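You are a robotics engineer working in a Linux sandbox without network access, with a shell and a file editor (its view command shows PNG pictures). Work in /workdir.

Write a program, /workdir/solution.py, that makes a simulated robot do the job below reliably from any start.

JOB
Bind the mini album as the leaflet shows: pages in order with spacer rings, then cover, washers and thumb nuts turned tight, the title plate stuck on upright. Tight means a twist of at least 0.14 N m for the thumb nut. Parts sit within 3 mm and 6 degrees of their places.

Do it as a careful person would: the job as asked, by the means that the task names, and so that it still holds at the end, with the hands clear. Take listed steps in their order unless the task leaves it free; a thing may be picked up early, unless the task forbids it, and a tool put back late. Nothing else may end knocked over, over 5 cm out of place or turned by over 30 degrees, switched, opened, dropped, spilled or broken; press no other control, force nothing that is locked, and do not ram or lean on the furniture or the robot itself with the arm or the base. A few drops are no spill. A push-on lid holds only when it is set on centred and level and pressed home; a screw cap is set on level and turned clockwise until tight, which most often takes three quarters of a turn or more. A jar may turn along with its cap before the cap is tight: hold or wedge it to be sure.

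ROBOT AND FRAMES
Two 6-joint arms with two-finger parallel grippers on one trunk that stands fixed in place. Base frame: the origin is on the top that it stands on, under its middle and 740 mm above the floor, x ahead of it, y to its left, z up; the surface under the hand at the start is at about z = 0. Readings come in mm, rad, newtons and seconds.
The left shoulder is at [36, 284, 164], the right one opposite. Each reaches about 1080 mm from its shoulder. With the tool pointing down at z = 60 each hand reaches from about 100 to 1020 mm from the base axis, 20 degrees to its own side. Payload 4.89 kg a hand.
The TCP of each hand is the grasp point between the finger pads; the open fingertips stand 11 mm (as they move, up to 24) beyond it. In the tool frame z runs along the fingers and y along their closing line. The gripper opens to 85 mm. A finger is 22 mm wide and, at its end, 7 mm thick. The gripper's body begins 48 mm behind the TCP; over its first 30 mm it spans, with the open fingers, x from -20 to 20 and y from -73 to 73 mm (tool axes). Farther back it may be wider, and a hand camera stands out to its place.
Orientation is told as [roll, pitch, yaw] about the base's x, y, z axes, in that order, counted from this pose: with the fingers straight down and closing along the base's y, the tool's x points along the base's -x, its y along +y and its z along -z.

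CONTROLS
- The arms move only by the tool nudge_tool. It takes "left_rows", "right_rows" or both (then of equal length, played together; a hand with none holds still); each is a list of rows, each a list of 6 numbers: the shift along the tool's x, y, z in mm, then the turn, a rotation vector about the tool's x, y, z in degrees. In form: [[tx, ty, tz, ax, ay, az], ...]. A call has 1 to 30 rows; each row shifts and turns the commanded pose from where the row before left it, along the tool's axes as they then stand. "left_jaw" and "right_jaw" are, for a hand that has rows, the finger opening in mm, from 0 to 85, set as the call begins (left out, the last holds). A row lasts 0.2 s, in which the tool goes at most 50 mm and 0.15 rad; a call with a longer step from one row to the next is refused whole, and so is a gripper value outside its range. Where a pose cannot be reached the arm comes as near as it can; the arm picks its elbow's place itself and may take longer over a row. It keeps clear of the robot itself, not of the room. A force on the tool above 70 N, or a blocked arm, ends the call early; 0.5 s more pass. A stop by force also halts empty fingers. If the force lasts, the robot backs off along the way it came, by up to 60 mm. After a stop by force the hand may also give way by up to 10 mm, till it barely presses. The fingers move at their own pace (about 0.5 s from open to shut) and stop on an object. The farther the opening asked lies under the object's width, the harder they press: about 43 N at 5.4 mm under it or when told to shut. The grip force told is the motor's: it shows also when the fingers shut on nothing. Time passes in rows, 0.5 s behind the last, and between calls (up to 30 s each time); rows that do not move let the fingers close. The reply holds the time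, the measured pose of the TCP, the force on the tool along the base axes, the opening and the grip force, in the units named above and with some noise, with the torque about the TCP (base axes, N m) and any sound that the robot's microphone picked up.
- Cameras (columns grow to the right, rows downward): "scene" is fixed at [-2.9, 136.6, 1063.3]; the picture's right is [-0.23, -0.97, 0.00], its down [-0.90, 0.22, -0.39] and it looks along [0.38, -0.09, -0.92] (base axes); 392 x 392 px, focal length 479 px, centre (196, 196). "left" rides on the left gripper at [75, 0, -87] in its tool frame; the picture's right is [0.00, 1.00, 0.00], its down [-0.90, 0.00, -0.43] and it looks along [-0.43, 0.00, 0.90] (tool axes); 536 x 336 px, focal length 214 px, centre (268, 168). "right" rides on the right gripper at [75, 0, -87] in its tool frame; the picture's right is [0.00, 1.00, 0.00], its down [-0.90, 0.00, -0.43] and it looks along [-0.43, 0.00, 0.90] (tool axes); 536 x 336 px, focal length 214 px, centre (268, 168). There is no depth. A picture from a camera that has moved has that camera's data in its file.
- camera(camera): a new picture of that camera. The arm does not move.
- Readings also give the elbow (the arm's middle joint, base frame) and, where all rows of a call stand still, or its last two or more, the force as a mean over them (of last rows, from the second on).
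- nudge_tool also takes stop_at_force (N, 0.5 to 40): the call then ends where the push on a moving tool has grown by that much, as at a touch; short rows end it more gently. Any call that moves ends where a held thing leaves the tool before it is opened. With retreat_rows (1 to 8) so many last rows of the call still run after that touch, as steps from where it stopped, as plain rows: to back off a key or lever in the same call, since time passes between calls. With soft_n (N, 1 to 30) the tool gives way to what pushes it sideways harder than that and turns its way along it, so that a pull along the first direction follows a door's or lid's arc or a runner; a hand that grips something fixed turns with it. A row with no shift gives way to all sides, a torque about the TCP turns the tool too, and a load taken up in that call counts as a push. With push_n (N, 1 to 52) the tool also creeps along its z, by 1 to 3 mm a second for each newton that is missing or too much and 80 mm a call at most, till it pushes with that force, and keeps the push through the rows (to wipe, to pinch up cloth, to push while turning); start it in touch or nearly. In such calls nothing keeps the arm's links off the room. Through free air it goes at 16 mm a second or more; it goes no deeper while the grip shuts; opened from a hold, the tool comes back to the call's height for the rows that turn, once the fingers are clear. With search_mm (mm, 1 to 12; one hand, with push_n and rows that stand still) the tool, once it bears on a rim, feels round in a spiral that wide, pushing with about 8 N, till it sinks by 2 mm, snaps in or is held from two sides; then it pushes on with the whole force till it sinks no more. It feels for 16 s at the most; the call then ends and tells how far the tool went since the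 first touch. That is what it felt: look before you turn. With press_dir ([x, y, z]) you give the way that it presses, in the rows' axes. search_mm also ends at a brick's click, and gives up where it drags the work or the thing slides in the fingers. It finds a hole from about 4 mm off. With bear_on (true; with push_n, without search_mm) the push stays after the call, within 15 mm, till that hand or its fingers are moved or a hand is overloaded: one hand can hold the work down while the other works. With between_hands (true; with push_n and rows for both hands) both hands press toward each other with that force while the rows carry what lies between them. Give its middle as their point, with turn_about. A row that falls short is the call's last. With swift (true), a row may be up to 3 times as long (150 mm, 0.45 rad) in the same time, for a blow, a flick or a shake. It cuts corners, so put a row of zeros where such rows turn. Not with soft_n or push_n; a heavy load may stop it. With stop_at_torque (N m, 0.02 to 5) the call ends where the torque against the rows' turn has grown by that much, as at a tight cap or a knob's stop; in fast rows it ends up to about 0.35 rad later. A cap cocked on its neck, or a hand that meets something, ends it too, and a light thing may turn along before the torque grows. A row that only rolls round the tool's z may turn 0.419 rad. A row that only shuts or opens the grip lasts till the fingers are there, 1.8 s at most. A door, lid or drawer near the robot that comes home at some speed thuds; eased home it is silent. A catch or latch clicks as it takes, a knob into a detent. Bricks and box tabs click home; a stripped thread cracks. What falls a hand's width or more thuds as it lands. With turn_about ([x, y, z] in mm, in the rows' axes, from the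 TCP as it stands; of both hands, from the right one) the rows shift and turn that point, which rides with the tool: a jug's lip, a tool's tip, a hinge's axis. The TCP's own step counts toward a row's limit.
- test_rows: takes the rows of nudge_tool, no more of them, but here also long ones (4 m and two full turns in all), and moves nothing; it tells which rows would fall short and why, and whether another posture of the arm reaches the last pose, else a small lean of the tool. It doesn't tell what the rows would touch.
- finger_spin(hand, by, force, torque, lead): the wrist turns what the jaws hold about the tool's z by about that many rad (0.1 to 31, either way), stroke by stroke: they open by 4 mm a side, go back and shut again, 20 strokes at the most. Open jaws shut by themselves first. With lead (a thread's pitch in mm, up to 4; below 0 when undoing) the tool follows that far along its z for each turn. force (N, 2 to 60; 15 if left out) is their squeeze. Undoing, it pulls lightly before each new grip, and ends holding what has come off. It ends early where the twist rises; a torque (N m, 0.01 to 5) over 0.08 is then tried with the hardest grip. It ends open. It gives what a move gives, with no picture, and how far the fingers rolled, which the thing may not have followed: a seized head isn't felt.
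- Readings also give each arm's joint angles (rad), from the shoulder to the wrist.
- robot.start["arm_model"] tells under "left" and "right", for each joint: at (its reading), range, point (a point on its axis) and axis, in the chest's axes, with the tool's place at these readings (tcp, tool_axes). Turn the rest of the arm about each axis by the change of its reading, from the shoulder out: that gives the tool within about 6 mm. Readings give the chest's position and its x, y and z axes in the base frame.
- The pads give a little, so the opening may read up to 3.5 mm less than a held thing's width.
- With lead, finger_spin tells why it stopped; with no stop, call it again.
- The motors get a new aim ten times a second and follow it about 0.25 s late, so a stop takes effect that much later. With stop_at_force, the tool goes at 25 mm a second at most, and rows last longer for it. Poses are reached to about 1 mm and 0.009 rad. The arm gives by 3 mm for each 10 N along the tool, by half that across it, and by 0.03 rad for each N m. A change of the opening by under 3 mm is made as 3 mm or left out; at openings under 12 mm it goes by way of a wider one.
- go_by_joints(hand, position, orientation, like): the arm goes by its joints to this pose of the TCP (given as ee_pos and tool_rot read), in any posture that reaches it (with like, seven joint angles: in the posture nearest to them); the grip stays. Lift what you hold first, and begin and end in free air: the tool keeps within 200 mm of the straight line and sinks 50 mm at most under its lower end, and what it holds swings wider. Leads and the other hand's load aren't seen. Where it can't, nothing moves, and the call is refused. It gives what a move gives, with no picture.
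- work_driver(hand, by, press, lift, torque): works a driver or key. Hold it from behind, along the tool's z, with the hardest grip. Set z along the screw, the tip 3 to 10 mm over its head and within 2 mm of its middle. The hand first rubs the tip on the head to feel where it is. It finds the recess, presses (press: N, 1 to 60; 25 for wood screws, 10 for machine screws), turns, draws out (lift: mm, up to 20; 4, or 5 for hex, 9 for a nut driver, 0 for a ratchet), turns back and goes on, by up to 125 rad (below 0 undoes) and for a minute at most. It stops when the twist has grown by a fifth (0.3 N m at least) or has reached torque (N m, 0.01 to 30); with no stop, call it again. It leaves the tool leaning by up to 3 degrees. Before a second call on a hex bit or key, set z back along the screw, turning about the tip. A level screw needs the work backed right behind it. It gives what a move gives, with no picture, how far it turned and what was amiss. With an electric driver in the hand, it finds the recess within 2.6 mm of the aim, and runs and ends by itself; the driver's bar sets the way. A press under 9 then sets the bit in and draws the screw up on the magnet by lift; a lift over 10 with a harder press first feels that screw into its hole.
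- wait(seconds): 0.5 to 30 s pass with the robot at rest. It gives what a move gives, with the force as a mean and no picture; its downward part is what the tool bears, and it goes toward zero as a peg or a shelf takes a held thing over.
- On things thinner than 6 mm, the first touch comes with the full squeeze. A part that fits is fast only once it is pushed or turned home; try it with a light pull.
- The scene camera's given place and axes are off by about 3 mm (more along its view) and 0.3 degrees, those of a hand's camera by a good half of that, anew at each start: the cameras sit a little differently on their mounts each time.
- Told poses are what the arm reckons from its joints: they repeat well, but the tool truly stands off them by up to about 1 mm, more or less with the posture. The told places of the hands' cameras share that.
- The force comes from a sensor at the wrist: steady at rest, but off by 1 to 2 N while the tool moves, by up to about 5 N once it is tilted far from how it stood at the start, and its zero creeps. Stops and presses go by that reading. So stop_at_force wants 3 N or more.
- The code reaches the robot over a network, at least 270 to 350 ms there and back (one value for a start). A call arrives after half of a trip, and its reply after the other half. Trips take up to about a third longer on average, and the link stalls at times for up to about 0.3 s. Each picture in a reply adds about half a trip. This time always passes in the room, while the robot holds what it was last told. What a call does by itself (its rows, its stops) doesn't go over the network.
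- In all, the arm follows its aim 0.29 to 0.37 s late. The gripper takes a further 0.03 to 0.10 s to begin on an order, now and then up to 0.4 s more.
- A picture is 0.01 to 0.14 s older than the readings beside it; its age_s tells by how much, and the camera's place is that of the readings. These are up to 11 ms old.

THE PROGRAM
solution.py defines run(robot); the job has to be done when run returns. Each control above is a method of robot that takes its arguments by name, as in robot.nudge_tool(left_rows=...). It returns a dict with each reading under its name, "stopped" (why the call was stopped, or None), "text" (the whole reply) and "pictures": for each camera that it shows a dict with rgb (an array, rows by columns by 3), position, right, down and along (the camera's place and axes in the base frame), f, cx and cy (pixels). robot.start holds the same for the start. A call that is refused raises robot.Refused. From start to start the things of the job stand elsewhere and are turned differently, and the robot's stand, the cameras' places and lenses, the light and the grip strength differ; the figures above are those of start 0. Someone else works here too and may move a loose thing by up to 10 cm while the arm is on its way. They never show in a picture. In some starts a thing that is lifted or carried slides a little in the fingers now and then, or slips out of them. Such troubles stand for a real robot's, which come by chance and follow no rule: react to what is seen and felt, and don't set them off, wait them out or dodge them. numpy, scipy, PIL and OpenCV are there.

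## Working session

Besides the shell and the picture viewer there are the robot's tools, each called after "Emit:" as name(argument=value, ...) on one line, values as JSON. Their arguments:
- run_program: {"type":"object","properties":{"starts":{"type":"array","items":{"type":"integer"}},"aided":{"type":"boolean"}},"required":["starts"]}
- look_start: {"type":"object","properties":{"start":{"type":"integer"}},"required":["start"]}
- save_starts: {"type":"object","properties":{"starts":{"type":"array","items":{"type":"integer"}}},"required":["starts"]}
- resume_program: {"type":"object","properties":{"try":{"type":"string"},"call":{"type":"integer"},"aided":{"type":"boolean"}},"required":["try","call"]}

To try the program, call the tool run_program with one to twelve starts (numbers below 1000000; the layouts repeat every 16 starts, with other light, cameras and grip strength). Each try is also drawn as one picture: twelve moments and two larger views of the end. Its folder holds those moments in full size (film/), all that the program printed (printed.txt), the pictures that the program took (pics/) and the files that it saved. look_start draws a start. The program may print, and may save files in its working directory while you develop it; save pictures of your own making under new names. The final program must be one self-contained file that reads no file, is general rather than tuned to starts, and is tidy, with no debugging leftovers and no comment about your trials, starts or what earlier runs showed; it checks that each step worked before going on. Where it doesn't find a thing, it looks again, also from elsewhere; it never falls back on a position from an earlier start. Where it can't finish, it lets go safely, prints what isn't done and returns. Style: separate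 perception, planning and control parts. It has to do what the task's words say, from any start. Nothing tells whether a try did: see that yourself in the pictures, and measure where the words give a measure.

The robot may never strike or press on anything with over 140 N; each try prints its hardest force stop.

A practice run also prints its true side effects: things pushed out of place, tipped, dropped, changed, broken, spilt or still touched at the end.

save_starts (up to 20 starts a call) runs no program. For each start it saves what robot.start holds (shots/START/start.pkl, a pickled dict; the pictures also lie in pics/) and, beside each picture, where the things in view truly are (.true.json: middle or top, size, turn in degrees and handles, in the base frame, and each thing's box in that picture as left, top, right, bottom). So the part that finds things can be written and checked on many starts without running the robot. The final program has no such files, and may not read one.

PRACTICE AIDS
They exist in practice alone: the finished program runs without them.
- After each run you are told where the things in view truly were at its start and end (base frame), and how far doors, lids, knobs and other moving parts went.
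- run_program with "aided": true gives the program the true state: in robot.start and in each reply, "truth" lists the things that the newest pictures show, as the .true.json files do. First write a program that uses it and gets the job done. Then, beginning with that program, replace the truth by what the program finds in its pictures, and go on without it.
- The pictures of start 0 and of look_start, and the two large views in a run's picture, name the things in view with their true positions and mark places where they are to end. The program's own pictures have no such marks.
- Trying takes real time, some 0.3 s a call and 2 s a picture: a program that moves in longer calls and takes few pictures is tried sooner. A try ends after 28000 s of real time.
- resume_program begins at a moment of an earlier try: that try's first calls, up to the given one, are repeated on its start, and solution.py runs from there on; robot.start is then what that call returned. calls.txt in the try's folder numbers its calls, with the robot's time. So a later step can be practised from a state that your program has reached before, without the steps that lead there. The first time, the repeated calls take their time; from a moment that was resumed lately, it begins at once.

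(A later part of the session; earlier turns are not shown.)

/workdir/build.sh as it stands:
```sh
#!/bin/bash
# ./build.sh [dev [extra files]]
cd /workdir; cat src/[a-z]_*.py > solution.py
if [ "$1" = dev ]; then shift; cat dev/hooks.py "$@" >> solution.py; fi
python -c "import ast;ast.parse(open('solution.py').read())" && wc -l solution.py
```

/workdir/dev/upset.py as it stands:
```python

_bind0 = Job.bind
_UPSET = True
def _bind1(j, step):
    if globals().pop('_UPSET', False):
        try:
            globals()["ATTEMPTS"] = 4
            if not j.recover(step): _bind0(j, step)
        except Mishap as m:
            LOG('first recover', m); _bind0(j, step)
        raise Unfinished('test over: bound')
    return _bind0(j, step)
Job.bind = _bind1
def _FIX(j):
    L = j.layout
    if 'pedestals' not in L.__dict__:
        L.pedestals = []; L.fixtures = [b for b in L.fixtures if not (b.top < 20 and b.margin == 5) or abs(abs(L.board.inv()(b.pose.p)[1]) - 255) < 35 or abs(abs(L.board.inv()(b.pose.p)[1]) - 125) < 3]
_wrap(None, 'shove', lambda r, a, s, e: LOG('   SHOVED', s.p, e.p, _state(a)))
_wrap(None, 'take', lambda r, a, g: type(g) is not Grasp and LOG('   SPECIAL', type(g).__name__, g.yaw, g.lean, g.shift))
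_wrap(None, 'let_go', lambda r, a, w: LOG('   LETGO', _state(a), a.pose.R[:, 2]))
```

```bash
cd /workdir && cat src/c_perception.py
```

```text
# ======================================================================================
# Perception: views and the camera's mount
# ======================================================================================

COLOURS = {"wood": (0.25, 0.40), "orange": (0.72, 0.94), "green": (-0.14, 0.85), "yellow": (0.21, 0.99),
           "purple": (0.44, -0.52), "dark": (0.18, 0.04), "cream": (0.11, 0.25)}     # log(R/G), log(G/B)


@dataclass
class Calibration:
    """How a hand camera's told pose relates to the arm's readings and to where it truly sits."""
    shift: np.ndarray = field(default_factory=lambda: np.zeros(3))
    mount: Pose = field(default_factory=Pose)
    done: bool = False


class View:
    """One picture of a hand camera, with the geometry to measure in it."""

    def __init__(self, picture, tcp, jaw, calibration):
        self.rgb = np.ascontiguousarray(picture["rgb"], np.uint8)
        self.tone = self.rgb.astype(np.float32)
        self.f = picture["f"]
        self.centre = np.array([picture["cx"], picture["cy"]]) - 0.5
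        self.told = Pose(picture["position"], np.column_stack([picture[k] for k in ("right", "down", "along")]))
        self.tcp, self.jaw, self.calibration = np.array(tcp, float), jaw, calibration

    @property
    def camera(self):
        return self.told @ self.calibration.mount + self.calibration.shift

    @property
    def tool(self):
        return self.told @ CAMERA_ON_TOOL.inv() + self.calibration.shift

    def project(self, points):
        local = self.camera.inv()(points)
        return self.centre + self.f * local[..., :2] / np.maximum(local[..., 2:], 1e-3)

    def rays(self, pixels):
        """Unit directions through pixels, in the camera's own axes."""
        return unit(np.column_stack([(pixels - self.centre) / self.f, np.ones(len(pixels))]))

    def free(self):
        """Mask of the pixels that the hand itself doesn't cover."""
        mask = np.full(self.rgb.shape[:2], 255, np.uint8)
        for side in (-1, 1):
            rims = [[(x, side * y, z) for x in (-half, half) for y in (inner, outer)]
                    for z, half, inner, outer in finger_sections(self.jaw)]
            for a, b in zip(rims, rims[1:]):
                corners = np.clip(self.project(self.tool(a + b)), -4000, 4000)
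                cv2.fillConvexPoly(mask, cv2.convexHull(np.int32(corners.round())), 0)
        mask[PALM_ROW:] = 0
        return cv2.erode(mask, np.ones((3, 3), np.uint8), borderValue=0)

    def shows(self, point):
        column, row = self.project(point).round().astype(int)
        return 0 <= row < self.free.shape[0] and 0 <= column < self.free.shape[1] and self.free[row, column] > 0

    def on_plane(self, pixels, z):
        """Where the rays through pixels meet a level plane."""
        camera = self.camera
        rays = self.rays(np.asarray(pixels, float)) @ camera.R.T
        return camera.p + rays * ((z - camera.p[2]) / np.minimum(rays[:, 2], -1e-3))[:, None]

    def colours(self):
        """Number of the nearest entry of COLOURS for each pixel."""
        red, green, blue = np.moveaxis(np.log(cv2.GaussianBlur(self.tone, None, 0.8) + 12), 2, 0)
        gaps = np.array([(red - green - a) ** 2 + (green - blue - b) ** 2 for a, b in COLOURS.values()])
        is_dim = green < np.median(green[self.free > 0]) - 0.1
        gaps[list(COLOURS).index("dark")] += ~is_dim
        gaps[list(COLOURS).index("cream")] += is_dim
        return gaps.argmin(0)

    def sample(self, image, pixels, how=cv2.INTER_LINEAR):
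        return cv2.remap(image, np.float32(pixels), None, how)


def match_views(views):
    """Feature matches between all pairs of views, as (view numbers, rays) for either end."""
    sift = cv2.SIFT_create(contrastThreshold=0.015, enable_precise_upscale=True)
    found = []
    for view in views:
        grey = cv2.cvtColor(view.rgb, cv2.COLOR_RGB2GRAY)
        grey = np.uint8(np.clip(grey * (120.0 / max(np.median(grey), 20)), 0, 255))
        keys, looks = sift.detectAndCompute(grey, cv2.erode(view.free, np.ones((11, 11), np.uint8)))
        found.append((view.rays(np.array([k.pt for k in keys]).reshape(-1, 2)), looks))
    matches = []
    for i, j in itertools.combinations(range(len(views)), 2):
        (rays_i, looks_i), (rays_j, looks_j) = found[i], found[j]
        if min(len(rays_i), len(rays_j)) > 5:
            matches += [(i, j, *rays_i[a.queryIdx], *rays_j[a.trainIdx])
                        for a, b in cv2.BFMatcher().knnMatch(looks_i, looks_j, k=2) if a.distance < 0.7 * b.distance]
    matches = np.array(matches).reshape(-1, 8)
    return (matches[:, 0].astype(int), matches[:, 2:5]), (matches[:, 1].astype(int), matches[:, 5:8])


def crossing(o1, d1, o2, d2):
    """For pairs of rays: their gap, the sine of their angle, and how far along each they pass one another."""
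    normal = np.cross(d1, d2)
    sine = np.linalg.norm(normal, axis=1) + 1e-9
    range1, range2 = [(np.cross(o2 - o1, d) * normal).sum(1) / sine ** 2 for d in (d2, d1)]
    return ((o2 - o1) * normal).sum(1) / sine, sine, range1, range2


def calibrate(views):
    """Find the camera's mount that makes matched rays meet; tells whether that worked."""
    ends = match_views(views)
    places, axes = np.array([v.told.p for v in views]), np.array([v.told.R for v in views])

    def misses(x, keep):
        (o1, d1), (o2, d2) = [(places[n[keep]] + axes[n[keep]] @ x[:3],
                               np.einsum("nij,nj->ni", axes[n[keep]], rays[keep] @ spin(x[3:]).T)) for n, rays in ends]
        gap, sine, range1, range2 = crossing(o1, d1, o2, d2)
        pixels = gap / (np.hypot(range1, range2) + 1) * views[0].f
        return pixels, sine, np.minimum(range1, range2), o1[:, 2] + d1[:, 2] * range1

    x = np.zeros(6)
    for limit in (5.0, 1.0):
        pixels, sine, distance, height = misses(x, slice(None))
        keep = (abs(pixels) < limit) & (sine > 0.15) & (distance > 80) & (height > -15) & (height < 280)
        if keep.sum() < 150:
            return False
        x = least_squares(lambda y: np.r_[misses(y, keep)[0], y[:3] / 12, y[3:] / 0.02], x,
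                          loss="cauchy", f_scale=limit / 5, x_scale=[1, 1, 1, 0.004, 0.004, 0.004]).x
    calibration = views[0].calibration
    calibration.shift = calibration.shift + np.mean([v.tcp - v.tool.p for v in views], axis=0)
    calibration.mount, calibration.done = Pose(x[:3], spin(x[3:])), True
    return True


# ======================================================================================
# Perception: fitting a part's edges to pictures
# ======================================================================================

FAINT_EDGE = 0.025      # relative change per pixel below which an edge counts as grain


@dataclass(eq=False)
class Sighting:
    """A part's measured pose, and the share of each edge group that the pictures bear out."""
    kind: Kind
    pose: Pose
    shares: dict = field(default_factory=dict)
    seen: float = 0.0           # how much of the part lay in view, summed over the pictures

    @property
    def middle(self):
        return self.pose((0, 0, self.kind.size[2] / 2))

    @property
    def is_level(self):
        return self.pose.tilt < 1

    @property
    def heights(self):
        """Heights of its lowest and its highest point."""
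        reach = abs(self.pose.R[2]) * self.kind.size / 2
        reach = reach[2] + (math.hypot(*reach[:2]) if self.kind.is_round else reach[:2].sum())
        return self.middle[2] - reach, self.middle[2] + reach

    def top_at(self, point):
        """Height of its upper face at a point over it."""
        x, y, _ = self.pose.inv()(point)
        tops = [c for middle, a, b, c in self.kind.boxes if abs(x - middle) < a / 2 + 2 and abs(y) < b / 2 + 2]
        return self.pose((x, y, max(tops)))[2] if tops else self.heights[1]

    @property
    def holes(self):
        """Where a page's or the cover's holes are."""
        return [self.pose((-self.kind.seat_x, y, self.kind.rise / 2)) for y in (-POST_Y, POST_Y) if self.kind in SHEETS]

    @property
    def rim(self):
        """Points along its outline."""
        edges = np.concatenate(self.kind.edges)
        return self.pose(edges["point"][np.isin(edges["group"], ("outline", "rim", "label"))][::3])

    def levelling(self, pivot, share=1.0):
        """The motion that turns it about a point till it lies level, or a share of the way."""
        R = spin(unit(np.cross(self.pose.R[:, 2], (0, 0, 1))) * math.radians(self.pose.tilt) * share)
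        return Pose(pivot - R @ pivot, R)

    @property
    def fallen(self):
        """How it lies after falling over on its back, if it leans that way."""
        if self.kind.is_round or self.pose.tilt > 90:
            return self
        return Sighting(self.kind, self.levelling(self.rim[self.rim[:, 2].argmin()]) @ self.pose)

    @property
    def score(self):
        return float(np.mean(list(self.shares.values()))) if self.shares else 0.0


def measure_edges(view, kind, pose, span, skip):
    """Search across each of a part's edge samples for the picture's edge.

    Returns for the samples in view: their groups, the offsets (px), the edge strengths and how
    each offset changes with a small shift and turn of the part in its own axes; then their share.
    """
    placed = view.camera.inv() @ pose
    edges = kind.edges_seen_from(placed.inv().p)
    local = placed(edges["point"])
    depth = np.maximum(local[:, 2:], 1.0)
    pixels = view.centre + view.f * local[:, :2] / depth
    slopes = view.f / depth[:, None] * (placed.R.T[None, :, :2] - placed.R[2][None, :, None] * (local / depth)[:, None, :2])
    along = unit(np.einsum("ni,nij->nj", edges["tangent"], slopes))
    across = along[:, ::-1] * [1, -1]
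    across *= np.sign(np.einsum("ni,nij,nj->n", edges["normal"], slopes, across))[:, None]

    steps = np.arange(-math.ceil(2 * span) - 2, math.ceil(2 * span) + 3) / 2
    line = pixels[:, None] + steps[:, None] * across[:, None]
    free = view.sample(view.free, line, cv2.INTER_NEAREST) > 0
    inside = free[:, abs(steps) <= 1.5].all(1) & (edges["group"] != skip)
    left, middle, right = (view.sample(view.tone, line + s * along[:, None], cv2.INTER_CUBIC) for s in (-0.8, 0, 0.8))
    profile = (left + middle + right) / 3
    fall = profile[:, :-2] - profile[:, 2:]
    change, sideways = np.linalg.norm(fall, axis=2), np.linalg.norm(left - right, axis=2)[:, 1:-1] / 1.6
    strength = change / (np.linalg.norm(profile.mean(1), axis=1)[:, None] + 30)
    strength *= (edges["contrast"][:, None] * fall.sum(2) >= 0) & free[:, 1:-1]

    before, here, after = strength[:, :-2], strength[:, 1:-1], strength[:, 2:]
    merit = here * (here >= before) * (here > after) / (1 + (steps[2:-2] / span) ** 2)
    pick = np.arange(len(edges)), merit.argmax(1)
    bend = np.maximum(2 * here[pick] - before[pick] - after[pick], 1e-6)
    offsets = steps[2:-2][pick[1]] + np.clip((after[pick] - before[pick]) / bend, -1, 1) / 4
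    is_edge = (merit[pick] > 0) & (sideways < 0.7 * change)[:, 1:-1][pick]
    pull = np.einsum("nij,nj->ni", slopes, across)
    jacobian = np.hstack([pull, np.cross(edges["point"], pull)])
    return edges["group"][inside], offsets[inside], (here[pick] * is_edge)[inside], jacobian[inside], [inside.mean()]


def fit(kind, guess, views, slack, spans=(4, 3, 2, 2), skip=""):
    """Refine a part's pose; slack says how far it may be off along and about its own axes."""
    stiffness = 1 / np.maximum(np.r_[slack[:3], np.radians(slack[3:])], 1e-5) ** 2
    pose = guess
    if not views:
        return Sighting(kind, guess)
    for span in (*spans, 2.5):
        groups, offsets, strengths, jacobian, in_view = map(
            np.concatenate, zip(*[measure_edges(view, kind, pose, span, skip) for view in views]))
        if len(groups) < 8:
            return Sighting(kind, guess)
        moved = guess.inv() @ pose
        moved = np.r_[moved.p, spin_vector(moved.R)]
        trust = np.clip(strengths / (3 * FAINT_EDGE), 0, 1) ** 2
        step = np.zeros(6)
        for scale in (span, span / 2, span / 3, span / 4):
            weights = trust / (1 + ((offsets - jacobian @ step) / scale) ** 2) ** 2
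            step = np.linalg.solve((jacobian.T * weights) @ jacobian + np.diag(stiffness),
                                   (jacobian.T * weights) @ offsets - stiffness * moved)
        pose = pose @ Pose(step[:3], spin(step[3:]))
    tolerance = 0.8 + kind.waviness * np.linalg.norm(jacobian[:, :3], axis=1)
    agrees = (abs(offsets - jacobian @ step) < tolerance) & (strengths > FAINT_EDGE)
    shares = {str(g): float(agrees[groups == g].mean()) for g in set(groups) if (groups == g).sum() >= 6}
    return Sighting(kind, pose, shares, in_view.sum())


# ======================================================================================
# Perception: finding things
# ======================================================================================

def is_coloured(view, names):
    return np.float32(np.isin(view.colours, [list(COLOURS).index(name) for name in names.split()]) & (view.free > 0))


def closed(mask, width):
    return cv2.morphologyEx(mask, cv2.MORPH_CLOSE, np.ones((width, width), np.uint8))


def blobs(view, mask, size, top, leeway):
    """Places and headings of the patches in a mask that have about a size at a height."""
    for contour in cv2.findContours(mask, cv2.RETR_LIST, cv2.CHAIN_APPROX_SIMPLE)[0]:
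        if cv2.contourArea(cv2.convexHull(contour)) < 30:
            continue
        (x, y), (a, b), angle = cv2.minAreaRect(np.float32(view.on_plane(contour[:, 0], top)[:, :2]))
        if abs(min(a, b) / size[0] - 0.97) < 0.33 + leeway and abs(max(a, b) / size[1] - 0.97) < 0.23 + leeway:
            yield np.array([x, y, top]), wrap(angle + (90 if a > b else 0), 180)


def colour_blobs(view, kind, top, leeway=0.0):
    """Places and headings of patches that have a kind's colour and size, or that look like the plate's title."""
    mask = closed(np.uint8(is_coloured(view, kind.colour)), 3 if kind in (PLATE, NUT) else 1)
    found = [(place, yaw * (not kind.is_round)) for place, yaw in blobs(view, mask, kind.size, top, leeway)]
    if kind is PLATE:
        red = view.tone[..., 0]
        strokes = (red < 0.88 * closed(red, 5)) & (cv2.erode(closed(mask, 5), np.ones((3, 3), np.uint8)) > 0)
        found += blobs(view, closed(np.uint8(strokes), 5), TITLE_SIZE, top, leeway)
    return found


def quadrangles(view, kind):
    """The eye, and the rays to the corners in turn, for each large patch of a kind's colour."""
    mask = closed(np.uint8(is_coloured(view, kind.colour)), 3)
    hulls = map(cv2.convexHull, cv2.findContours(mask, cv2.RETR_EXTERNAL, cv2.CHAIN_APPROX_SIMPLE)[0])
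    return [(view.camera.p, view.rays(cv2.approxPolyN(hull, 4).reshape(4, 2)) @ view.camera.R.T)
            for hull in hulls if len(hull) > 4 and cv2.contourArea(hull) > 500]


def corner_poses(kind, views):
< truncated lines 306-333 >
... < 1.6 * (view.camera.p[2] - z)]


def dark_holes(view, middle, half, z):
    """Places where a small dark spot lies in a wood or brass coloured face."""
    light = np.log(np.maximum(plan_view(view, view.tone[..., :2].mean(2), middle, half, z, cv2.INTER_CUBIC), 0) + 12)
    light = cv2.GaussianBlur(light, None, 0.9)
    face = plan_view(view, is_coloured(view, "wood yellow cream"), middle, half, z)
    around = [np.roll(light, (round(5.2 * math.sin(a)), round(5.2 * math.cos(a))), (0, 1))
              for a in np.arange(8) * np.pi / 4]
    return peaks((np.min(around, axis=0) - light) * (cv2.blur(face, (13, 13)) > 0.7), 0.09, view, middle, half, z)


def best_views(views, point, count=5):
    """The views that show a point from nearest by."""
    return sorted((v for v in views if v.shows(point)), key=lambda v: np.linalg.norm(v.camera.p - point))[:count]


def find_board(views):
    """The board's pose, found from the back cover that is fixed on it; None if it isn't seen."""
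    guesses = [flat(p - (0, 0, BACK.size[2]), yaw) @ BACK_ON_BOARD.inv()
               for view in views for p, yaw in colour_blobs(view, BACK, BOARD.size[2] + BACK.size[2])]
    fits = [fit(BOARD, guess, views, (10, 10, 0, 0, 0, 3), spans=(9, 6, 4, 2)) for guess in guesses]
    best = max(fits, key=lambda s: s.score * min(s.seen, 0.4), default=None)
    return best.pose if best and best.score > 0.6 and best.seen > 0.25 else None


def refine_board(board, views):
    """The board's heading from its long edges, and its place from the crisper outline of the back cover."""
    board = fit(BOARD, board, views, (10, 10, 0, 0, 0, 3)).pose
    back = fit(BACK, board @ BACK_ON_BOARD, best_views(views, board.p, 8), (3, 3, 0, 0, 0, 0))
    return back.pose @ BACK_ON_BOARD.inv()


def surface_height(board, point):
    """Height of the board or of the table under a point."""
    x, y, _ = board.inv()(point)
    return board.p[2] + BOARD.size[2] * (abs(x) < BOARD.size[0] / 2 and abs(y) < BOARD.size[1] / 2)


def behind_leaflet(board, view, point):
    """Whether the leaflet, with its drawings of the parts, is what a view shows at a point."""
    eye, far = board.inv()([view.camera.p, point])
    ahead = [(p[0] - LEAFLET_FOOT) * LEAFLET_HEIGHT - p[2] * LEAFLET_RUN for p in (eye, far)]
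    if ahead[0] >= 0 or ahead[1] <= 0:
        return False
    return abs((eye + (far - eye) * ahead[0] / (ahead[0] - ahead[1]))[1]) < LEAFLET_HALF_WIDTH + 3


def plate_bands(plate, views):
    """Mean light along a plate's length in bands that lie 0.5 mm apart, from 16 mm below its middle to 16 above."""
    grid = np.stack(np.meshgrid(np.arange(-16, 16.1, 0.5), np.arange(-21, 21.1, 0.5), [PLATE.size[2]], indexing="ij"), -1)
    return sum(view.sample(view.tone, view.project(plate(grid[:, :, 0]))).mean((1, 2)) for view in views)


def is_upright(plate, views):
    """Whether the title reads upright in the plate's frame: its tall letters leave the top band lighter."""
    light = plate_bands(plate, views)
    return light[35:40].mean() > light[25:30].mean()


def fills_frame(plate, views):
    """Whether a light label lies in the frame on the dark cover, whose edges alone look much the same."""
    light = plate_bands(plate, views)
    return light[18:47].mean() > 1.4 * light[:4].mean()


def turned_upright(part, views):
    """A part's sighting with a plate's ends told apart by its title."""
    if part.kind is PLATE and not is_upright(part.pose, views):
        part.pose = part.pose @ flat((0, 0, 0), 180)
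    return part


def headings(kind, yaw):
    """The headings to try for a part whose long edges run along a direction."""
    return [yaw] if kind.is_round or kind is PLATE else [yaw, yaw + 180]


def best_of(sightings):
    return max(sightings, key=operator.attrgetter("score"))


def fit_flat_part(kind, yaw, place, floor, views):
    """Best fit of a part that lies on the floor or on a pedestal, either way round, or else leans there."""
    slack = (6, 6, 4, 0, 0, 0 if kind.is_round else 8)
    level = best_of(fit(kind, flat((*place[:2], floor + lift), heading), views, slack, spans=(6, 4, 3, 2))
                    for lift in (PEDESTAL, 0) for heading in headings(kind, yaw))
    if 0.5 < level.score < 0.85 and len(views) > 1:
        leaning = fit_stray(kind, leaning_poses(kind, yaw, level.middle), views)
        if leaning.score > max(level.score + 0.08, 0.75):
            return leaning
    return turned_upright(level, views)


def turned_over(kind, pose):
    return pose @ Pose((0, 0, kind.size[2]), turn("x", 180))


def fit_lying_disc(place, floor, views):
    """Best fit of a ring or a nut that lies on one of its faces with its hole at a place."""
    pose = flat((*place[:2], floor))
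    return best_of(fit(kind, guess, views, (3, 3, 3, 0, 0, 0))
                   for kind, guess in ((RING, pose), (NUT, pose), (NUT, turned_over(NUT, pose))))


def attitudes(kind, yaw):
    """The ways to try that a part may lean."""
    if not kind.is_round:
        return [turn("z", heading) @ turn("x", along) @ turn("y", across)
                for heading in headings(kind, yaw) for along in range(-30, 31, 15) for across in range(-80, 81, 20)]
    tilts = {RING: (45, 90), NUT: (45, 90, 135, 180), WASHER: (18, 45)}[kind]
    return [np.eye(3)] + [turn("z", toward) @ turn("y", tilt) @ turn("z", -toward)
                          for tilt in tilts for toward in range(0, 360, 40 if tilt == 90 else 60)]


def leaning_poses(kind, yaw, place):
    """The poses to try for a part whose middle, or a ring's hole, is near a place."""
    return [Pose(place, R) @ Pose((0, 0, -{RING: 8, NUT: 7, PLATE: 6}.get(kind, 3))) for R in attitudes(kind, yaw)]


def fit_stray(kind, guesses, views):
    """Best fit of a part that may lean any way."""
    swivel, spans = (0, (5, 3)) if kind.is_round else (8, (9, 6, 4))
    fits = [fit(kind, guess, views, (5, 5, 5, 25, 25, swivel), spans) for guess in guesses]
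    best = best_of(fit(kind, s.pose, views, (3, 3, 3, 15, 15, swivel)) for s in sorted(fits, key=lambda s: -s.score)[:4])
    if kind.tilt(best.pose) < (10 if kind.is_round else 2.5):
        level = flat(best.middle - (0, 0, kind.size[2] / 2), best.pose.yaw)
        best = fit(kind, level, views, (3, 3, 3, 0, 0, swivel))
    elif kind.tilt(best.pose) < best.pose.tilt:
        best.pose = turned_over(kind, best.pose)
    return turned_upright(best, views)


def fit_face_down(kind, holes, views):
    """Best fit of a page or cover that shows its back, with its two holes at some places."""
    middle, fits = np.mean(holes, axis=0), []
    for along in (unit(holes[0] - holes[1]), unit(holes[1] - holes[0])):
        outward = unit(np.cross(along, (0, 0, 1)))
        upright = np.column_stack([outward, along, np.cross(outward, along)])
        fits += [fit(kind, Pose(middle, upright @ turn("y", tilt)) @ Pose((kind.seat_x, 0, 0)), views, (4, 4, 4, 4, 20, 4), (7, 5, 3))
                 for tilt in range(105, 256, 25)]
    return fit(kind, best_of(fits).pose, views, (3, 3, 3, 5, 10, 4))


def shows_back(sheet, views):
    """Whether a sheet has the colour of bare card all over, and not that of a face with its photo."""
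    spots = sheet.pose([(x, y, 0) for x in (-15, -5, 5, 12) for y in range(-50, 51, 10)])
    return np.mean([is_coloured(view, "wood")[tuple(view.project(spot).round().astype(int)[::-1])]
                    for view in views for spot in spots if view.shows(spot)]) > 0.6


def fit_again(part, views, spans=(4, 3, 2, 2)):
    """A part's pose measured anew near where it was seen; two views also tell which way up a lying nut is."""
    kind, lean = part.kind, 10 * (1 < part.pose.tilt < 179)
    guesses = [part.pose] + [turned_over(kind, part.pose)] * (kind is NUT and not lean and len(views) > 1)
    return best_of(fit(kind, guess, views, (4, 4, 1 + lean / 5, lean, lean, 4 * (not kind.is_round)), spans)
                   for guess in guesses)


def fit_in_hand(kind, hold, view):
    """Where a held part sits in the tool's frame, given about where it should."""
    part = fit(kind, view.tool @ hold, [view], (2, 2, 0, 0, 0, 0 if kind.is_round else 0.5), spans=(5, 3, 2, 2))
    part.pose = view.tool.inv() @ part.pose
    return part


def covers(sighting, point, margin=2.0):
    """Whether a point lies over a part's footprint."""
    x, y, _ = flat(sighting.middle, sighting.pose.yaw).inv()(point)
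    size = sighting.kind.size
    if sighting.kind.is_round:
        return math.hypot(x, y) < size[0] / 2 + margin
    return abs(x) < size[0] / 2 + margin and abs(y) < size[1] / 2 + margin


def is_sure(sighting, least=0.6):
    return sighting.score > least and sighting.seen > 0.6 and min(sighting.shares.values()) > least - 0.2


def clusters(points, reach=5.0):
    """Middles and sizes of the groups that points form, the largest first."""
    groups = []
    for near in sorted(np.linalg.norm(points[:, None] - points, axis=2) < reach, key=lambda row: -row.sum()):
        middle = points[near].mean(0)
        if all(np.linalg.norm(middle - other) > reach for other, _ in groups):
            groups.append((middle, near.sum()))
    return groups


class Search:
    """A search for loose parts in some views of a square around a point, apart from the known things."""

    def __init__(self, views, board, middle, half, known):
        self.views, self.board, self.middle, self.half = views, board, middle, half
        self.known, self.found = list(known), []
        self.top = board.p[2] + BOARD.size[2]

    def witnesses(self, point):
        return best_views([v for v in self.views if not behind_leaflet(self.board, v, point)], point)

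    def is_new(self, point, may_lie_on_top=False):
        return max(abs(point[:2] - self.middle[:2])) < self.half and not any(
            covers(s, point) and not (may_lie_on_top and point[2] > s.top_at(point) + 0.5) for s in self.known + self.found)

    def accept(self, sightings, least, may_lie_on_top=False):
        for sighting in sorted(sightings, key=lambda s: -s.score):
            if is_sure(sighting, least) and self.is_new(sighting.middle, may_lie_on_top):
                self.found.append(sighting)

    def fits(self, fit_part, places):
        return [fit_part(p, surface_height(self.board, p), self.witnesses(p))
                for p in places if self.is_new(p) and self.witnesses(p)]

    def marks(self, kind, z, leeway=0.0):
        """Eyes, spots on a level plane and headings of what looks like a kind's colour, or a ring's hole."""
        for view in self.views:
            spots = (colour_blobs(view, kind, z, leeway) if kind.colour else
                     [(spot, 0.0) for spot in dark_holes(view, self.middle, self.half + 20, z)])
            yield from ((view.camera.p, spot, yaw) for spot, yaw in spots
                        if not behind_leaflet(self.board, view, spot - (0, 0, z)))

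    def find_flat_parts(self, kind):
        for _, spot, yaw in self.marks(kind, self.top + PEDESTAL / 2 + kind.rise):
            self.accept(self.fits(functools.partial(fit_flat_part, kind, yaw), [spot]), 0.55)

    def find_lying_discs(self):
        holes = [eye + (spot - eye) * (surface_height(self.board, spot) + 9 - eye[2]) / (spot - eye)[2]
                 for eye, spot, _ in self.marks(RING, self.top + 5) if self.is_new(spot)]
        places = [place for place, votes in clusters(np.reshape(holes, (-1, 3)))[:80] if len(self.witnesses(place)) <= 3 * votes]
        self.accept(self.fits(fit_lying_disc, places), 0.6)

    def is_explained(self, eye, spot):
        """Whether a line of sight meets the middle or a hole of a known part."""
        marks = np.array([mark for s in self.known + self.found for mark in (s.pose((0, 0, s.kind.size[2])), *s.holes)])
        return np.linalg.norm(np.cross(marks - eye, unit(spot - eye)), axis=1).min() < 4.5

    def stray_marks(self, *kinds):
        return [mark for kind in kinds for mark in self.marks(kind, self.top + 10, leeway=0.35) if not self.is_explained(*mark[:2])]

    def meeting_points(self, marks, reach):
        """New places where the rays to marks meet, the likeliest first."""
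        eyes, spots = np.reshape([mark[:2] for mark in marks], (-1, 2, 3)).transpose(1, 0, 2)
        rays, (i, j) = unit(spots - eyes), np.triu_indices(len(marks), 1)
        gap, sine, along, _ = crossing(eyes[i], rays[i], eyes[j], rays[j])
        points = eyes[i] + rays[i] * along[:, None]
        points = points[(abs(gap) < 0.4 * reach) & (sine > 0.15) & (points[:, 2] > 0) & (points[:, 2] < STUD_TOP + 25)]
        groups = sorted(clusters(points, reach), key=lambda group: group[0][2] / 8 - group[1])
        return [p for p, _ in groups if self.is_new(p, True) and len(self.witnesses(p)) > 1]

    def find_strays(self, kind):
        """Parts that lean, stand on their rim or lie on other things."""
        marks = self.stray_marks(NUT, RING) if kind is NUT else self.stray_marks(kind)
        places = self.meeting_points(marks, 5.0)[:40] if kind.is_round else self.meeting_points(marks, 12.0)[:8]
        fits = [fit_stray(kind, leaning_poses(kind, min(marks, key=lambda m: apart(m[1], p))[2], p), self.witnesses(p))
                for p in places]
        self.accept([s for s in fits if s.heights[0] > surface_height(self.board, s.middle) - 6],
                    0.78 if kind is PLATE else 0.6, True)

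    def find_by_corners(self, kind):
        """Sheets that show their faces, however steeply they lean."""
        poses = [pose for pose in corner_poses(kind, self.views) if self.is_new(pose.p, True) and self.witnesses(pose.p)][:5]
        if poses:
            guesses = [pose @ flat((0, 0, 0), yaw) for pose in poses for yaw in (0, 180)]
            self.accept([fit_stray(kind, guesses, self.witnesses(poses[0].p))], 0.65, True)

    def find_face_down(self, kind):
        """Sheets that show their backs, by their pairs of holes."""
        holes = self.meeting_points(self.stray_marks(RING), 5.0)[:40]
        pairs = [(a, b) for n, b in enumerate(holes) for a in holes[:n] if abs(np.linalg.norm(a - b) - 2 * POST_Y) < 4]
        for pair in pairs[:12]:
            views = self.witnesses(np.mean(pair, axis=0))
            sheet = fit_face_down(kind, pair, views)
            if is_sure(sheet, 0.8) and shows_back(sheet, views):
                self.accept([sheet], 0.8, True)

    def run(self, kinds, strays):
        """The parts of some kinds that lie as they were laid out, or else the strays."""
        for kind in kinds:
            if strays and kind in SHEETS:
                for find in (self.find_by_corners, self.find_face_down, self.find_strays):
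                    if not any(s.kind is kind for s in self.found):
                        find(kind)
            elif strays:
                self.find_strays(kind)
            elif not isinstance(kind, Cylinder):
                self.find_flat_parts(kind)
        if not strays and (RING in kinds or NUT in kinds):
            self.find_lying_discs()
        return self.found
```

```bash
cd /workdir && sed -i "s/^def _FIX(j):/def _FIX(j):\n    if 'balked' not in j.layout.__dict__: j.layout.balked = []/" dev/upset.py && ./build.sh dev dev/stress.py
```

```text
2243 solution.py
```

Emit:
run_program(starts=[1072,1073,1074,1075,1076,1077,1078,1079], aided=true)

```text
start 1072: the program ran to its end; ended at 1677 s after 1073 calls; force stops 0; side effects: none; picture: runs/078_start1072/film.png
truly, at the start (base frame, mm): album page middle [370.0, -170.0, 21.0], turned -90.0 degrees; spacer ring middle [471.0, 23.0, 12.0], turned -134.0 degrees; spacer ring middle [281.0, 208.0, 12.0], turned 68.0 degrees; album page middle [265.0, 340.0, 21.0], turned -90.0 degrees; spacer ring middle [175.0, -5.0, 4.0], turned -117.0 degrees; spacer ring middle [135.0, 12.0, 4.0], turned -107.0 degrees; album page middle [470.0, 340.0, 21.0], turned -90.0 degrees; spacer ring middle [388.0, 233.0, 12.0], turned 178.0 degrees; spacer ring middle [340.0, -26.0, 12.0], turned -156.0 degrees; album page middle [265.0, -170.0, 21.0], turned -90.0 degrees; spacer ring middle [575.0, 354.0, 4.0], turned -108.0 degrees; spacer ring middle [200.0, -140.0, 12.0], turned -157.0 degrees; album front cover middle [471.0, -170.0, 18.0], turned -90.0 degrees; title plate middle [370.0, 340.0, 19.0], turned -90.0 degrees; flower washer middle [460.0, 210.0, 18.0], turned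 -90.0 degrees; flower washer middle [460.0, -40.0, 18.0], turned -90.0 degrees
truly, at the end (base frame, mm): album page middle [371.0, 85.0, 17.0], turned -90.0 degrees; album page middle [370.0, 85.0, 28.0], turned -90.0 degrees; album page middle [371.0, 85.0, 39.0], turned -90.0 degrees; album page middle [370.0, 85.0, 50.0], turned -90.0 degrees; spacer ring middle [390.0, 43.0, 52.0], turned -46.0 degrees; spacer ring middle [390.0, 127.0, 52.0], turned -155.0 degrees; album front cover middle [208.0, 114.0, 10.0], turned -180.0 degrees; title plate middle [370.0, 340.0, 19.0], turned -90.0 degrees; flower washer middle [460.0, 210.0, 18.0], turned -90.0 degrees; flower washer middle [460.0, -40.0, 18.0], turned -90.0 degrees; thumb nut middle [470.0, 145.0, 14.0], turned -90.0 degrees; thumb nut middle [347.0, 235.0, 14.0], turned -70.0 degrees; album project board middle [355.0, 85.0, 8.0], turned -90.0 degrees; album back cover middle [371.0, 85.0, 40.0], turned -90.0 degrees; album leaflet middle [616.0, 85.0, 133.0], turned -90.0 degrees
Stopped: the cover at 55 mm couldn't be bound
Stopped: the left arm stopped: it fell short

start 1073: the program ran to its end; ended at 2229 s after 1353 calls; force stops 0; side effects: none; picture: runs/078_start1073/film.png
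truly, at the start (base frame, mm): album page middle [370.0, -170.0, 21.0], turned -90.0 degrees; spacer ring middle [555.0, 414.0, 4.0], turned -50.0 degrees; spacer ring middle [362.0, 205.0, 12.0], turned 8.0 degrees; album page middle [265.0, 340.0, 21.0], turned -90.0 degrees; spacer ring middle [265.0, 83.0, 12.0], turned 166.0 degrees; spacer ring middle [194.0, -242.0, 12.0], turned -54.0 degrees; album page middle [470.0, 340.0, 21.0], turned -90.0 degrees; spacer ring middle [334.0, -73.0, 12.0], turned -128.0 degrees; spacer ring middle [158.0, -25.0, 4.0], turned -15.0 degrees; album page middle [265.0, -170.0, 21.0], turned -90.0 degrees; spacer ring middle [116.0, 177.0, 4.0], turned 142.0 degrees; spacer ring middle [401.0, -25.0, 12.0], turned 82.0 degrees; album front cover middle [471.0, -170.0, 18.0], turned -90.0 degrees; title plate middle [370.0, 340.0, 19.0], turned -90.0 degrees; flower washer middle [460.0, 210.0, 18.0], turned -90.0 degrees; flower washer middle [460.0, -40.0, 18.0], turned -90.0 degrees
truly, at the end (base frame, mm): album page middle [371.0, 85.0, 17.0], turned -90.0 degrees; album page middle [371.0, 85.0, 28.0], turned -90.0 degrees; album page middle [371.0, 85.0, 39.0], turned -90.0 degrees; album front cover middle [371.0, 86.0, 57.0], turned -90.0 degrees; title plate middle [370.0, 340.0, 19.0], turned -90.0 degrees; flower washer middle [460.0, 210.0, 18.0], turned -90.0 degrees; flower washer middle [460.0, -40.0, 18.0], turned -90.0 degrees; thumb nut middle [488.0, 164.0, 14.0], turned 155.0 degrees; thumb nut middle [312.0, 167.0, 14.0], turned 83.0 degrees; album back cover middle [371.0, 85.0, 40.0], turned -90.0 degrees; album project board middle [355.0, 85.0, 8.0], turned -90.0 degrees; album leaflet middle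 [616.0, 85.0, 133.0], turned -90.0 degrees
Stopped: test over

start 1074: the program ran to its end; ended at 2681 s after 1712 calls; force stops 0; side effects: none; picture: runs/078_start1074/film.png
truly, at the start (base frame, mm): album page middle [320.0, -170.0, 21.0], turned -90.0 degrees; album page middle [215.0, 340.0, 21.0], turned -90.0 degrees; album page middle [420.0, 340.0, 21.0], turned -90.0 degrees; spacer ring middle [360.0, -8.0, 12.0], turned 126.0 degrees; album page middle [215.0, -170.0, 21.0], turned -90.0 degrees; album front cover middle [421.0, -170.0, 18.0], turned -90.0 degrees; title plate middle [320.0, 340.0, 19.0], turned -90.0 degrees; flower washer middle [410.0, 210.0, 18.0], turned -90.0 degrees; flower washer middle [410.0, -40.0, 18.0], turned -90.0 degrees; thumb nut middle [393.0, 248.0, 14.0], turned -95.0 degrees; thumb nut middle [397.0, 123.0, 14.0], turned -84.0 degrees; album leaflet middle [566.0, 85.0, 133.0], turned -90.0 degrees; purple t-shirt middle [283.0, 579.0, 32.0], its own corners (two of the hem, then the upper outer ends) [[204.0, 575.0, 1.0], [276.0, 583.0, 1.0], [332.0, 481.0, 1.0], [228.0, 656.0, 1.0]], the middle of its top edge [367.0, 557.0, 5.0], 20% lying open; cotton napkin middle [304.0, -388.0, 23.0], its own corners [[310.0, -398.0, 1.0], [264.0, -485.0, 1.0], [329.0, -414.0, 1.0], [351.0, -266.0, 1.0]], 21% lying open; album back cover middle [320.0, 85.0, 40.0], turned -90.0 degrees
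truly, at the end (base frame, mm): album page middle [320.0, 86.0, 17.0], turned -90.0 degrees; album page middle [320.0, 86.0, 28.0], turned -90.0 degrees; album page middle [320.0, 86.0, 39.0], turned -90.0 degrees; album page middle [320.0, 86.0, 50.0], turned -90.0 degrees; album front cover middle [321.0, 86.0, 57.0], turned -90.0 degrees; title plate middle [320.0, 340.0, 19.0], turned -90.0 degrees; flower washer middle [410.0, 210.0, 18.0], turned -90.0 degrees; flower washer middle [410.0, -40.0, 18.0], turned -90.0 degrees; thumb nut middle [393.0, 248.0, 14.0], turned -95.0 degrees; thumb nut middle [397.0, 123.0, 14.0], turned -84.0 degrees; album back cover middle [321.0, 85.0, 40.0], turned -90.0 degrees; album project board middle [305.0, 85.0, 8.0], turned -90.0 degrees; album leaflet middle [566.0, 85.0, 133.0], turned -90.0 degrees
Stopped: test over

start 1075: the program ran to its end; ended at 2807 s after 1689 calls; force stops 0; side effects: none; picture: runs/078_start1075/film.png
truly, at the start (base frame, mm): album page middle [320.0, -220.0, 21.0], turned -90.0 degrees; album page middle [215.0, 290.0, 21.0], turned -90.0 degrees; album page middle [420.0, 290.0, 21.0], turned -90.0 degrees; album page middle [215.0, -220.0, 21.0], turned -90.0 degrees; album front cover middle [421.0, -220.0, 18.0], turned -90.0 degrees; title plate middle [320.0, 290.0, 19.0], turned -90.0 degrees; flower washer middle [410.0, 160.0, 18.0], turned -90.0 degrees; flower washer middle [410.0, -90.0, 18.0], turned -90.0 degrees; thumb nut middle [443.0, 114.0, 14.0], turned 16.0 degrees; album leaflet middle [566.0, 35.0, 133.0], turned -90.0 degrees; cotton napkin middle [304.0, -438.0, 23.0], its own corners [[310.0, -448.0, 1.0], [264.0, -535.0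, 1.0], [329.0, -464.0, 1.0], [351.0, -316.0, 1.0]], 21% lying open; album back cover middle [320.0, 35.0, 40.0], turned -90.0 degrees; album project board middle [305.0, 35.0, 8.0], turned -90.0 degrees; purple t-shirt middle [283.0, 529.0, 32.0], its own corners (two of the hem, then the upper outer ends) [[204.0, 525.0, 1.0], [276.0, 533.0, 1.0], [332.0, 431.0, 1.0], [228.0, 606.0, 1.0]], the middle of its top edge [367.0, 507.0, 5.0], 20% lying open
truly, at the end (base frame, mm): album page middle [320.0, 35.0, 17.0], turned -90.0 degrees; album page middle [320.0, 34.0, 28.0], turned -90.0 degrees; album page middle [320.0, 35.0, 39.0], turned -90.0 degrees; album front cover middle [321.0, 35.0, 57.0], turned -90.0 degrees; title plate middle [320.0, 290.0, 19.0], turned -90.0 degrees; flower washer middle [410.0, 160.0, 18.0], turned -90.0 degrees; flower washer middle [410.0, -90.0, 18.0], turned -90.0 degrees; thumb nut middle [443.0, 115.0, 14.0], turned 16.0 degrees; album back cover middle [321.0, 35.0, 40.0], turned -90.0 degrees; album project board middle [305.0, 35.0, 8.0], turned -90.0 degrees; album leaflet middle [566.0, 35.0, 133.0], turned -90.0 degrees
Stopped: test over

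start 1076: the program ran to its end; ended at 1535 s after 998 calls; force stops 0; side effects: none; picture: runs/078_start1076/film.png
truly, at the start (base frame, mm): album page middle [370.0, -270.0, 21.0], turned -90.0 degrees; spacer ring middle [414.0, 169.0, 12.0], turned 121.0 degrees; spacer ring middle [234.0, 34.0, 12.0], turned -148.0 degrees; album page middle [265.0, 240.0, 21.0], turned -90.0 degrees; spacer ring middle [229.0, -180.0, 12.0], turned -154.0 degrees; spacer ring middle [307.0, -47.0, 12.0], turned 133.0 degrees; album page middle [470.0, 240.0, 21.0], turned -90.0 degrees; spacer ring middle [385.0, 91.0, 12.0], turned 97.0 degrees; spacer ring middle [224.0, 144.0, 12.0], turned 93.0 degrees; album page middle [265.0, -270.0, 21.0], turned -90.0 degrees; spacer ring middle [158.0, 101.0, 4.0], turned -82.0 degrees; spacer ring middle [249.0, -11.0, 12.0], turned 27.0 degrees; album front cover middle [471.0, -270.0, 18.0], turned -90.0 degrees; title plate middle [370.0, 240.0, 19.0], turned -90.0 degrees; flower washer middle [460.0, 110.0, 18.0], turned -90.0 degrees; flower washer middle [460.0, -140.0, 18.0], turned -90.0 degrees
truly, at the end (base frame, mm): album page middle [371.0, -15.0, 17.0], turned -90.0 degrees; album page middle [371.0, -15.0, 28.0], turned -90.0 degrees; spacer ring middle [390.0, 27.0, 52.0], turned -153.0 degrees; album page middle [371.0, -15.0, 39.0], turned -90.0 degrees; album page middle [371.0, -14.0, 50.0], turned -90.0 degrees; spacer ring middle [391.0, -56.0, 52.0], turned -82.0 degrees; album front cover middle [341.0, -97.0, 37.0], turned -108.0 degrees; title plate middle [370.0, 240.0, 19.0], turned -90.0 degrees; flower washer middle [460.0, 110.0, 18.0], turned -90.0 degrees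; flower washer middle [460.0, -140.0, 18.0], turned -90.0 degrees; thumb nut middle [470.0, 45.0, 14.0], turned -90.0 degrees; thumb nut middle [388.0, -109.0, 14.0], turned -39.0 degrees; album back cover middle [371.0, -15.0, 40.0], turned -90.0 degrees; album project board middle [355.0, -15.0, 8.0], turned -90.0 degrees; album leaflet middle [616.0, -15.0, 133.0], turned -90.0 degrees
Stopped: no loose cover is to be seen

start 1077: the program ran to its end; ended at 1632 s after 950 calls; force stops 0; side effects: none; picture: runs/078_start1077/film.png
truly, at the start (base frame, mm): album page middle [320.0, -170.0, 21.0], turned -90.0 degrees; album page middle [215.0, 340.0, 21.0], turned -90.0 degrees; album page middle [420.0, 340.0, 21.0], turned -90.0 degrees; album page middle [215.0, -170.0, 21.0], turned -90.0 degrees; album front cover middle [421.0, -170.0, 18.0], turned -90.0 degrees; flower washer middle [410.0, 210.0, 18.0], turned -90.0 degrees; flower washer middle [410.0, -40.0, 18.0], turned -90.0 degrees; thumb nut middle [420.0, 145.0, 14.0], turned -90.0 degrees; thumb nut middle [399.0, 55.0, 14.0], turned -73.0 degrees; album leaflet middle [566.0, 85.0, 133.0], turned -90.0 degrees; album back cover middle [320.0, 85.0, 40.0], turned -90.0 degrees; album project board middle [305.0, 85.0, 8.0], turned -90.0 degrees; cotton napkin middle [304.0, -388.0, 23.0], its own corners [[310.0, -398.0, 1.0], [264.0, -485.0, 1.0], [329.0, -414.0, 1.0], [351.0, -266.0, 1.0]], 21% lying open
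truly, at the end (base frame, mm): album page middle [320.0, 85.0, 17.0], turned -90.0 degrees; album page middle [320.0, 85.0, 28.0], turned -91.0 degrees; spacer ring middle [156.0, 312.0, 12.0], turned -101.0 degrees; spacer ring middle [267.0, 297.0, 12.0], turned -49.0 degrees; album page middle [381.0, 105.0, 18.0], turned -96.0 degrees; spacer ring middle [340.0, 127.0, 30.0], turned -33.0 degrees; album page middle [215.0, -170.0, 21.0], turned -90.0 degrees; spacer ring middle [339.0, 43.0, 30.0], turned -65.0 degrees; album front cover middle [421.0, -170.0, 18.0], turned -90.0 degrees; title plate middle [320.0, 340.0, 19.0], turned -90.0 degrees; flower washer middle [410.0, 210.0, 18.0], turned -90.0 degrees; flower washer middle [410.0, -40.0, 18.0], turned -90.0 degrees; thumb nut middle [420.0, 145.0, 14.0], turned -90.0 degrees; thumb nut middle [399.0, 54.0, 14.0], turned -74.0 degrees; album back cover middle [321.0, 85.0, 40.0], turned -90.0 degrees; album project board middle [305.0, 85.0, 8.0], turned -90.0 degrees
Stopped: the yellow page at 34 mm couldn't be bound

start 1078: the program ran to its end; ended at 2267 s after 1335 calls; force stops 0; side effects: none; picture: runs/078_start1078/film.png
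truly, at the start (base frame, mm): album page middle [370.0, -220.0, 21.0], turned -90.0 degrees; album page middle [265.0, 290.0, 21.0], turned -90.0 degrees; spacer ring middle [117.0, 123.0, 4.0], turned 16.0 degrees; spacer ring middle [213.0, -126.0, 12.0], turned -153.0 degrees; album page middle [470.0, 290.0, 21.0], turned -90.0 degrees; spacer ring middle [424.0, -37.0, 12.0], turned 150.0 degrees; spacer ring middle [393.0, 121.0, 12.0], turned 162.0 degrees; album page middle [265.0, -220.0, 21.0], turned -90.0 degrees; spacer ring middle [183.0, 81.0, 8.0], turned 6.0 degrees; album front cover middle [471.0, -220.0, 18.0], turned -90.0 degrees; title plate middle [370.0, 290.0, 19.0], turned -90.0 degrees; flower washer middle [460.0, 160.0, 18.0], turned -90.0 degrees; flower washer middle [460.0, -90.0, 18.0], turned -90.0 degrees; thumb nut middle [470.0, 95.0, 14.0], turned -90.0 degrees; thumb nut middle [147.0, -65.0, 6.0], turned 15.0 degrees; album leaflet middle [616.0, 35.0, 133.0], turned -90.0 degrees
truly, at the end (base frame, mm): album page middle [371.0, 34.0, 17.0], turned -90.0 degrees; spacer ring middle [391.0, 76.0, 52.0], turned 96.0 degrees; album page middle [371.0, 34.0, 28.0], turned -90.0 degrees; album page middle [371.0, 34.0, 39.0], turned -90.0 degrees; album page middle [371.0, 34.0, 50.0], turned -90.0 degrees; spacer ring middle [391.0, -8.0, 52.0], turned 3.0 degrees; album front cover middle [334.0, -44.0, 34.0], turned -87.0 degrees; title plate middle [370.0, 290.0, 19.0], turned -90.0 degrees; flower washer middle [460.0, 160.0, 18.0], turned -90.0 degrees; flower washer middle [460.0, -90.0, 18.0], turned -90.0 degrees; thumb nut middle [470.0, 95.0, 14.0], turned -90.0 degrees; thumb nut middle [147.0, -65.0, 6.0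], turned 15.0 degrees; album back cover middle [371.0, 34.0, 40.0], turned -90.0 degrees; album project board middle [355.0, 35.0, 8.0], turned -90.0 degrees; album leaflet middle [616.0, 35.0, 133.0], turned -90.0 degrees
Stopped: no loose cover is to be seen

start 1079: the program ran to its end; ended at 1987 s after 1245 calls; force stops 0; side effects: none; picture: runs/078_start1079/film.png
truly, at the start (base frame, mm): album page middle [370.0, -270.0, 21.0], turned -90.0 degrees; spacer ring middle [280.0, -105.0, 12.0], turned 92.0 degrees; spacer ring middle [198.0, -89.0, 12.0], turned -112.0 degrees; album page middle [265.0, 240.0, 21.0], turned -90.0 degrees; spacer ring middle [414.0, 250.0, 12.0], turned 118.0 degrees; spacer ring middle [282.0, -13.0, 12.0], turned 85.0 degrees; album page middle [470.0, 240.0, 21.0], turned -90.0 degrees; spacer ring middle [426.0, 340.0, 4.0], turned -175.0 degrees; spacer ring middle [289.0, -66.0, 12.0], turned -109.0 degrees; album page middle [265.0, -270.0, 21.0], turned -90.0 degrees; spacer ring middle [327.0, 339.0, 4.0], turned 91.0 degrees; spacer ring middle [341.0, 84.0, 12.0], turned 81.0 degrees; album front cover middle [471.0, -270.0, 18.0], turned -90.0 degrees; title plate middle [370.0, 240.0, 19.0], turned -90.0 degrees; flower washer middle [460.0, 110.0, 18.0], turned -90.0 degrees; flower washer middle [460.0, -140.0, 18.0], turned -90.0 degrees
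truly, at the end (base frame, mm): album page middle [370.0, -15.0, 17.0], turned -90.0 degrees; album page middle [370.0, -15.0, 28.0], turned -90.0 degrees; album page middle [371.0, -14.0, 39.0], turned -90.0 degrees; spacer ring middle [390.0, 28.0, 52.0], turned 109.0 degrees; album page middle [370.0, -14.0, 50.0], turned -90.0 degrees; spacer ring middle [390.0, -56.0, 52.0], turned 23.0 degrees; album front cover middle [334.0, 53.0, 30.0], turned -112.0 degrees; title plate middle [370.0, 240.0, 19.0], turned -90.0 degrees; flower washer middle [460.0, 110.0, 18.0], turned -90.0 degrees; flower washer middle [460.0, -140.0, 18.0], turned -90.0 degrees; thumb nut middle [482.0, 70.0, 14.0], turned -151.0 degrees; thumb nut middle [470.0, -75.0, 14.0], turned -90.0 degrees; album back cover middle [371.0, -14.0, 40.0], turned -90.0 degrees; album project board middle [355.0, -15.0, 8.0], turned -90.0 degrees; album leaflet middle [616.0, -15.0, 133.0], turned -90.0 degrees
Stopped: no loose cover is to be seen
```

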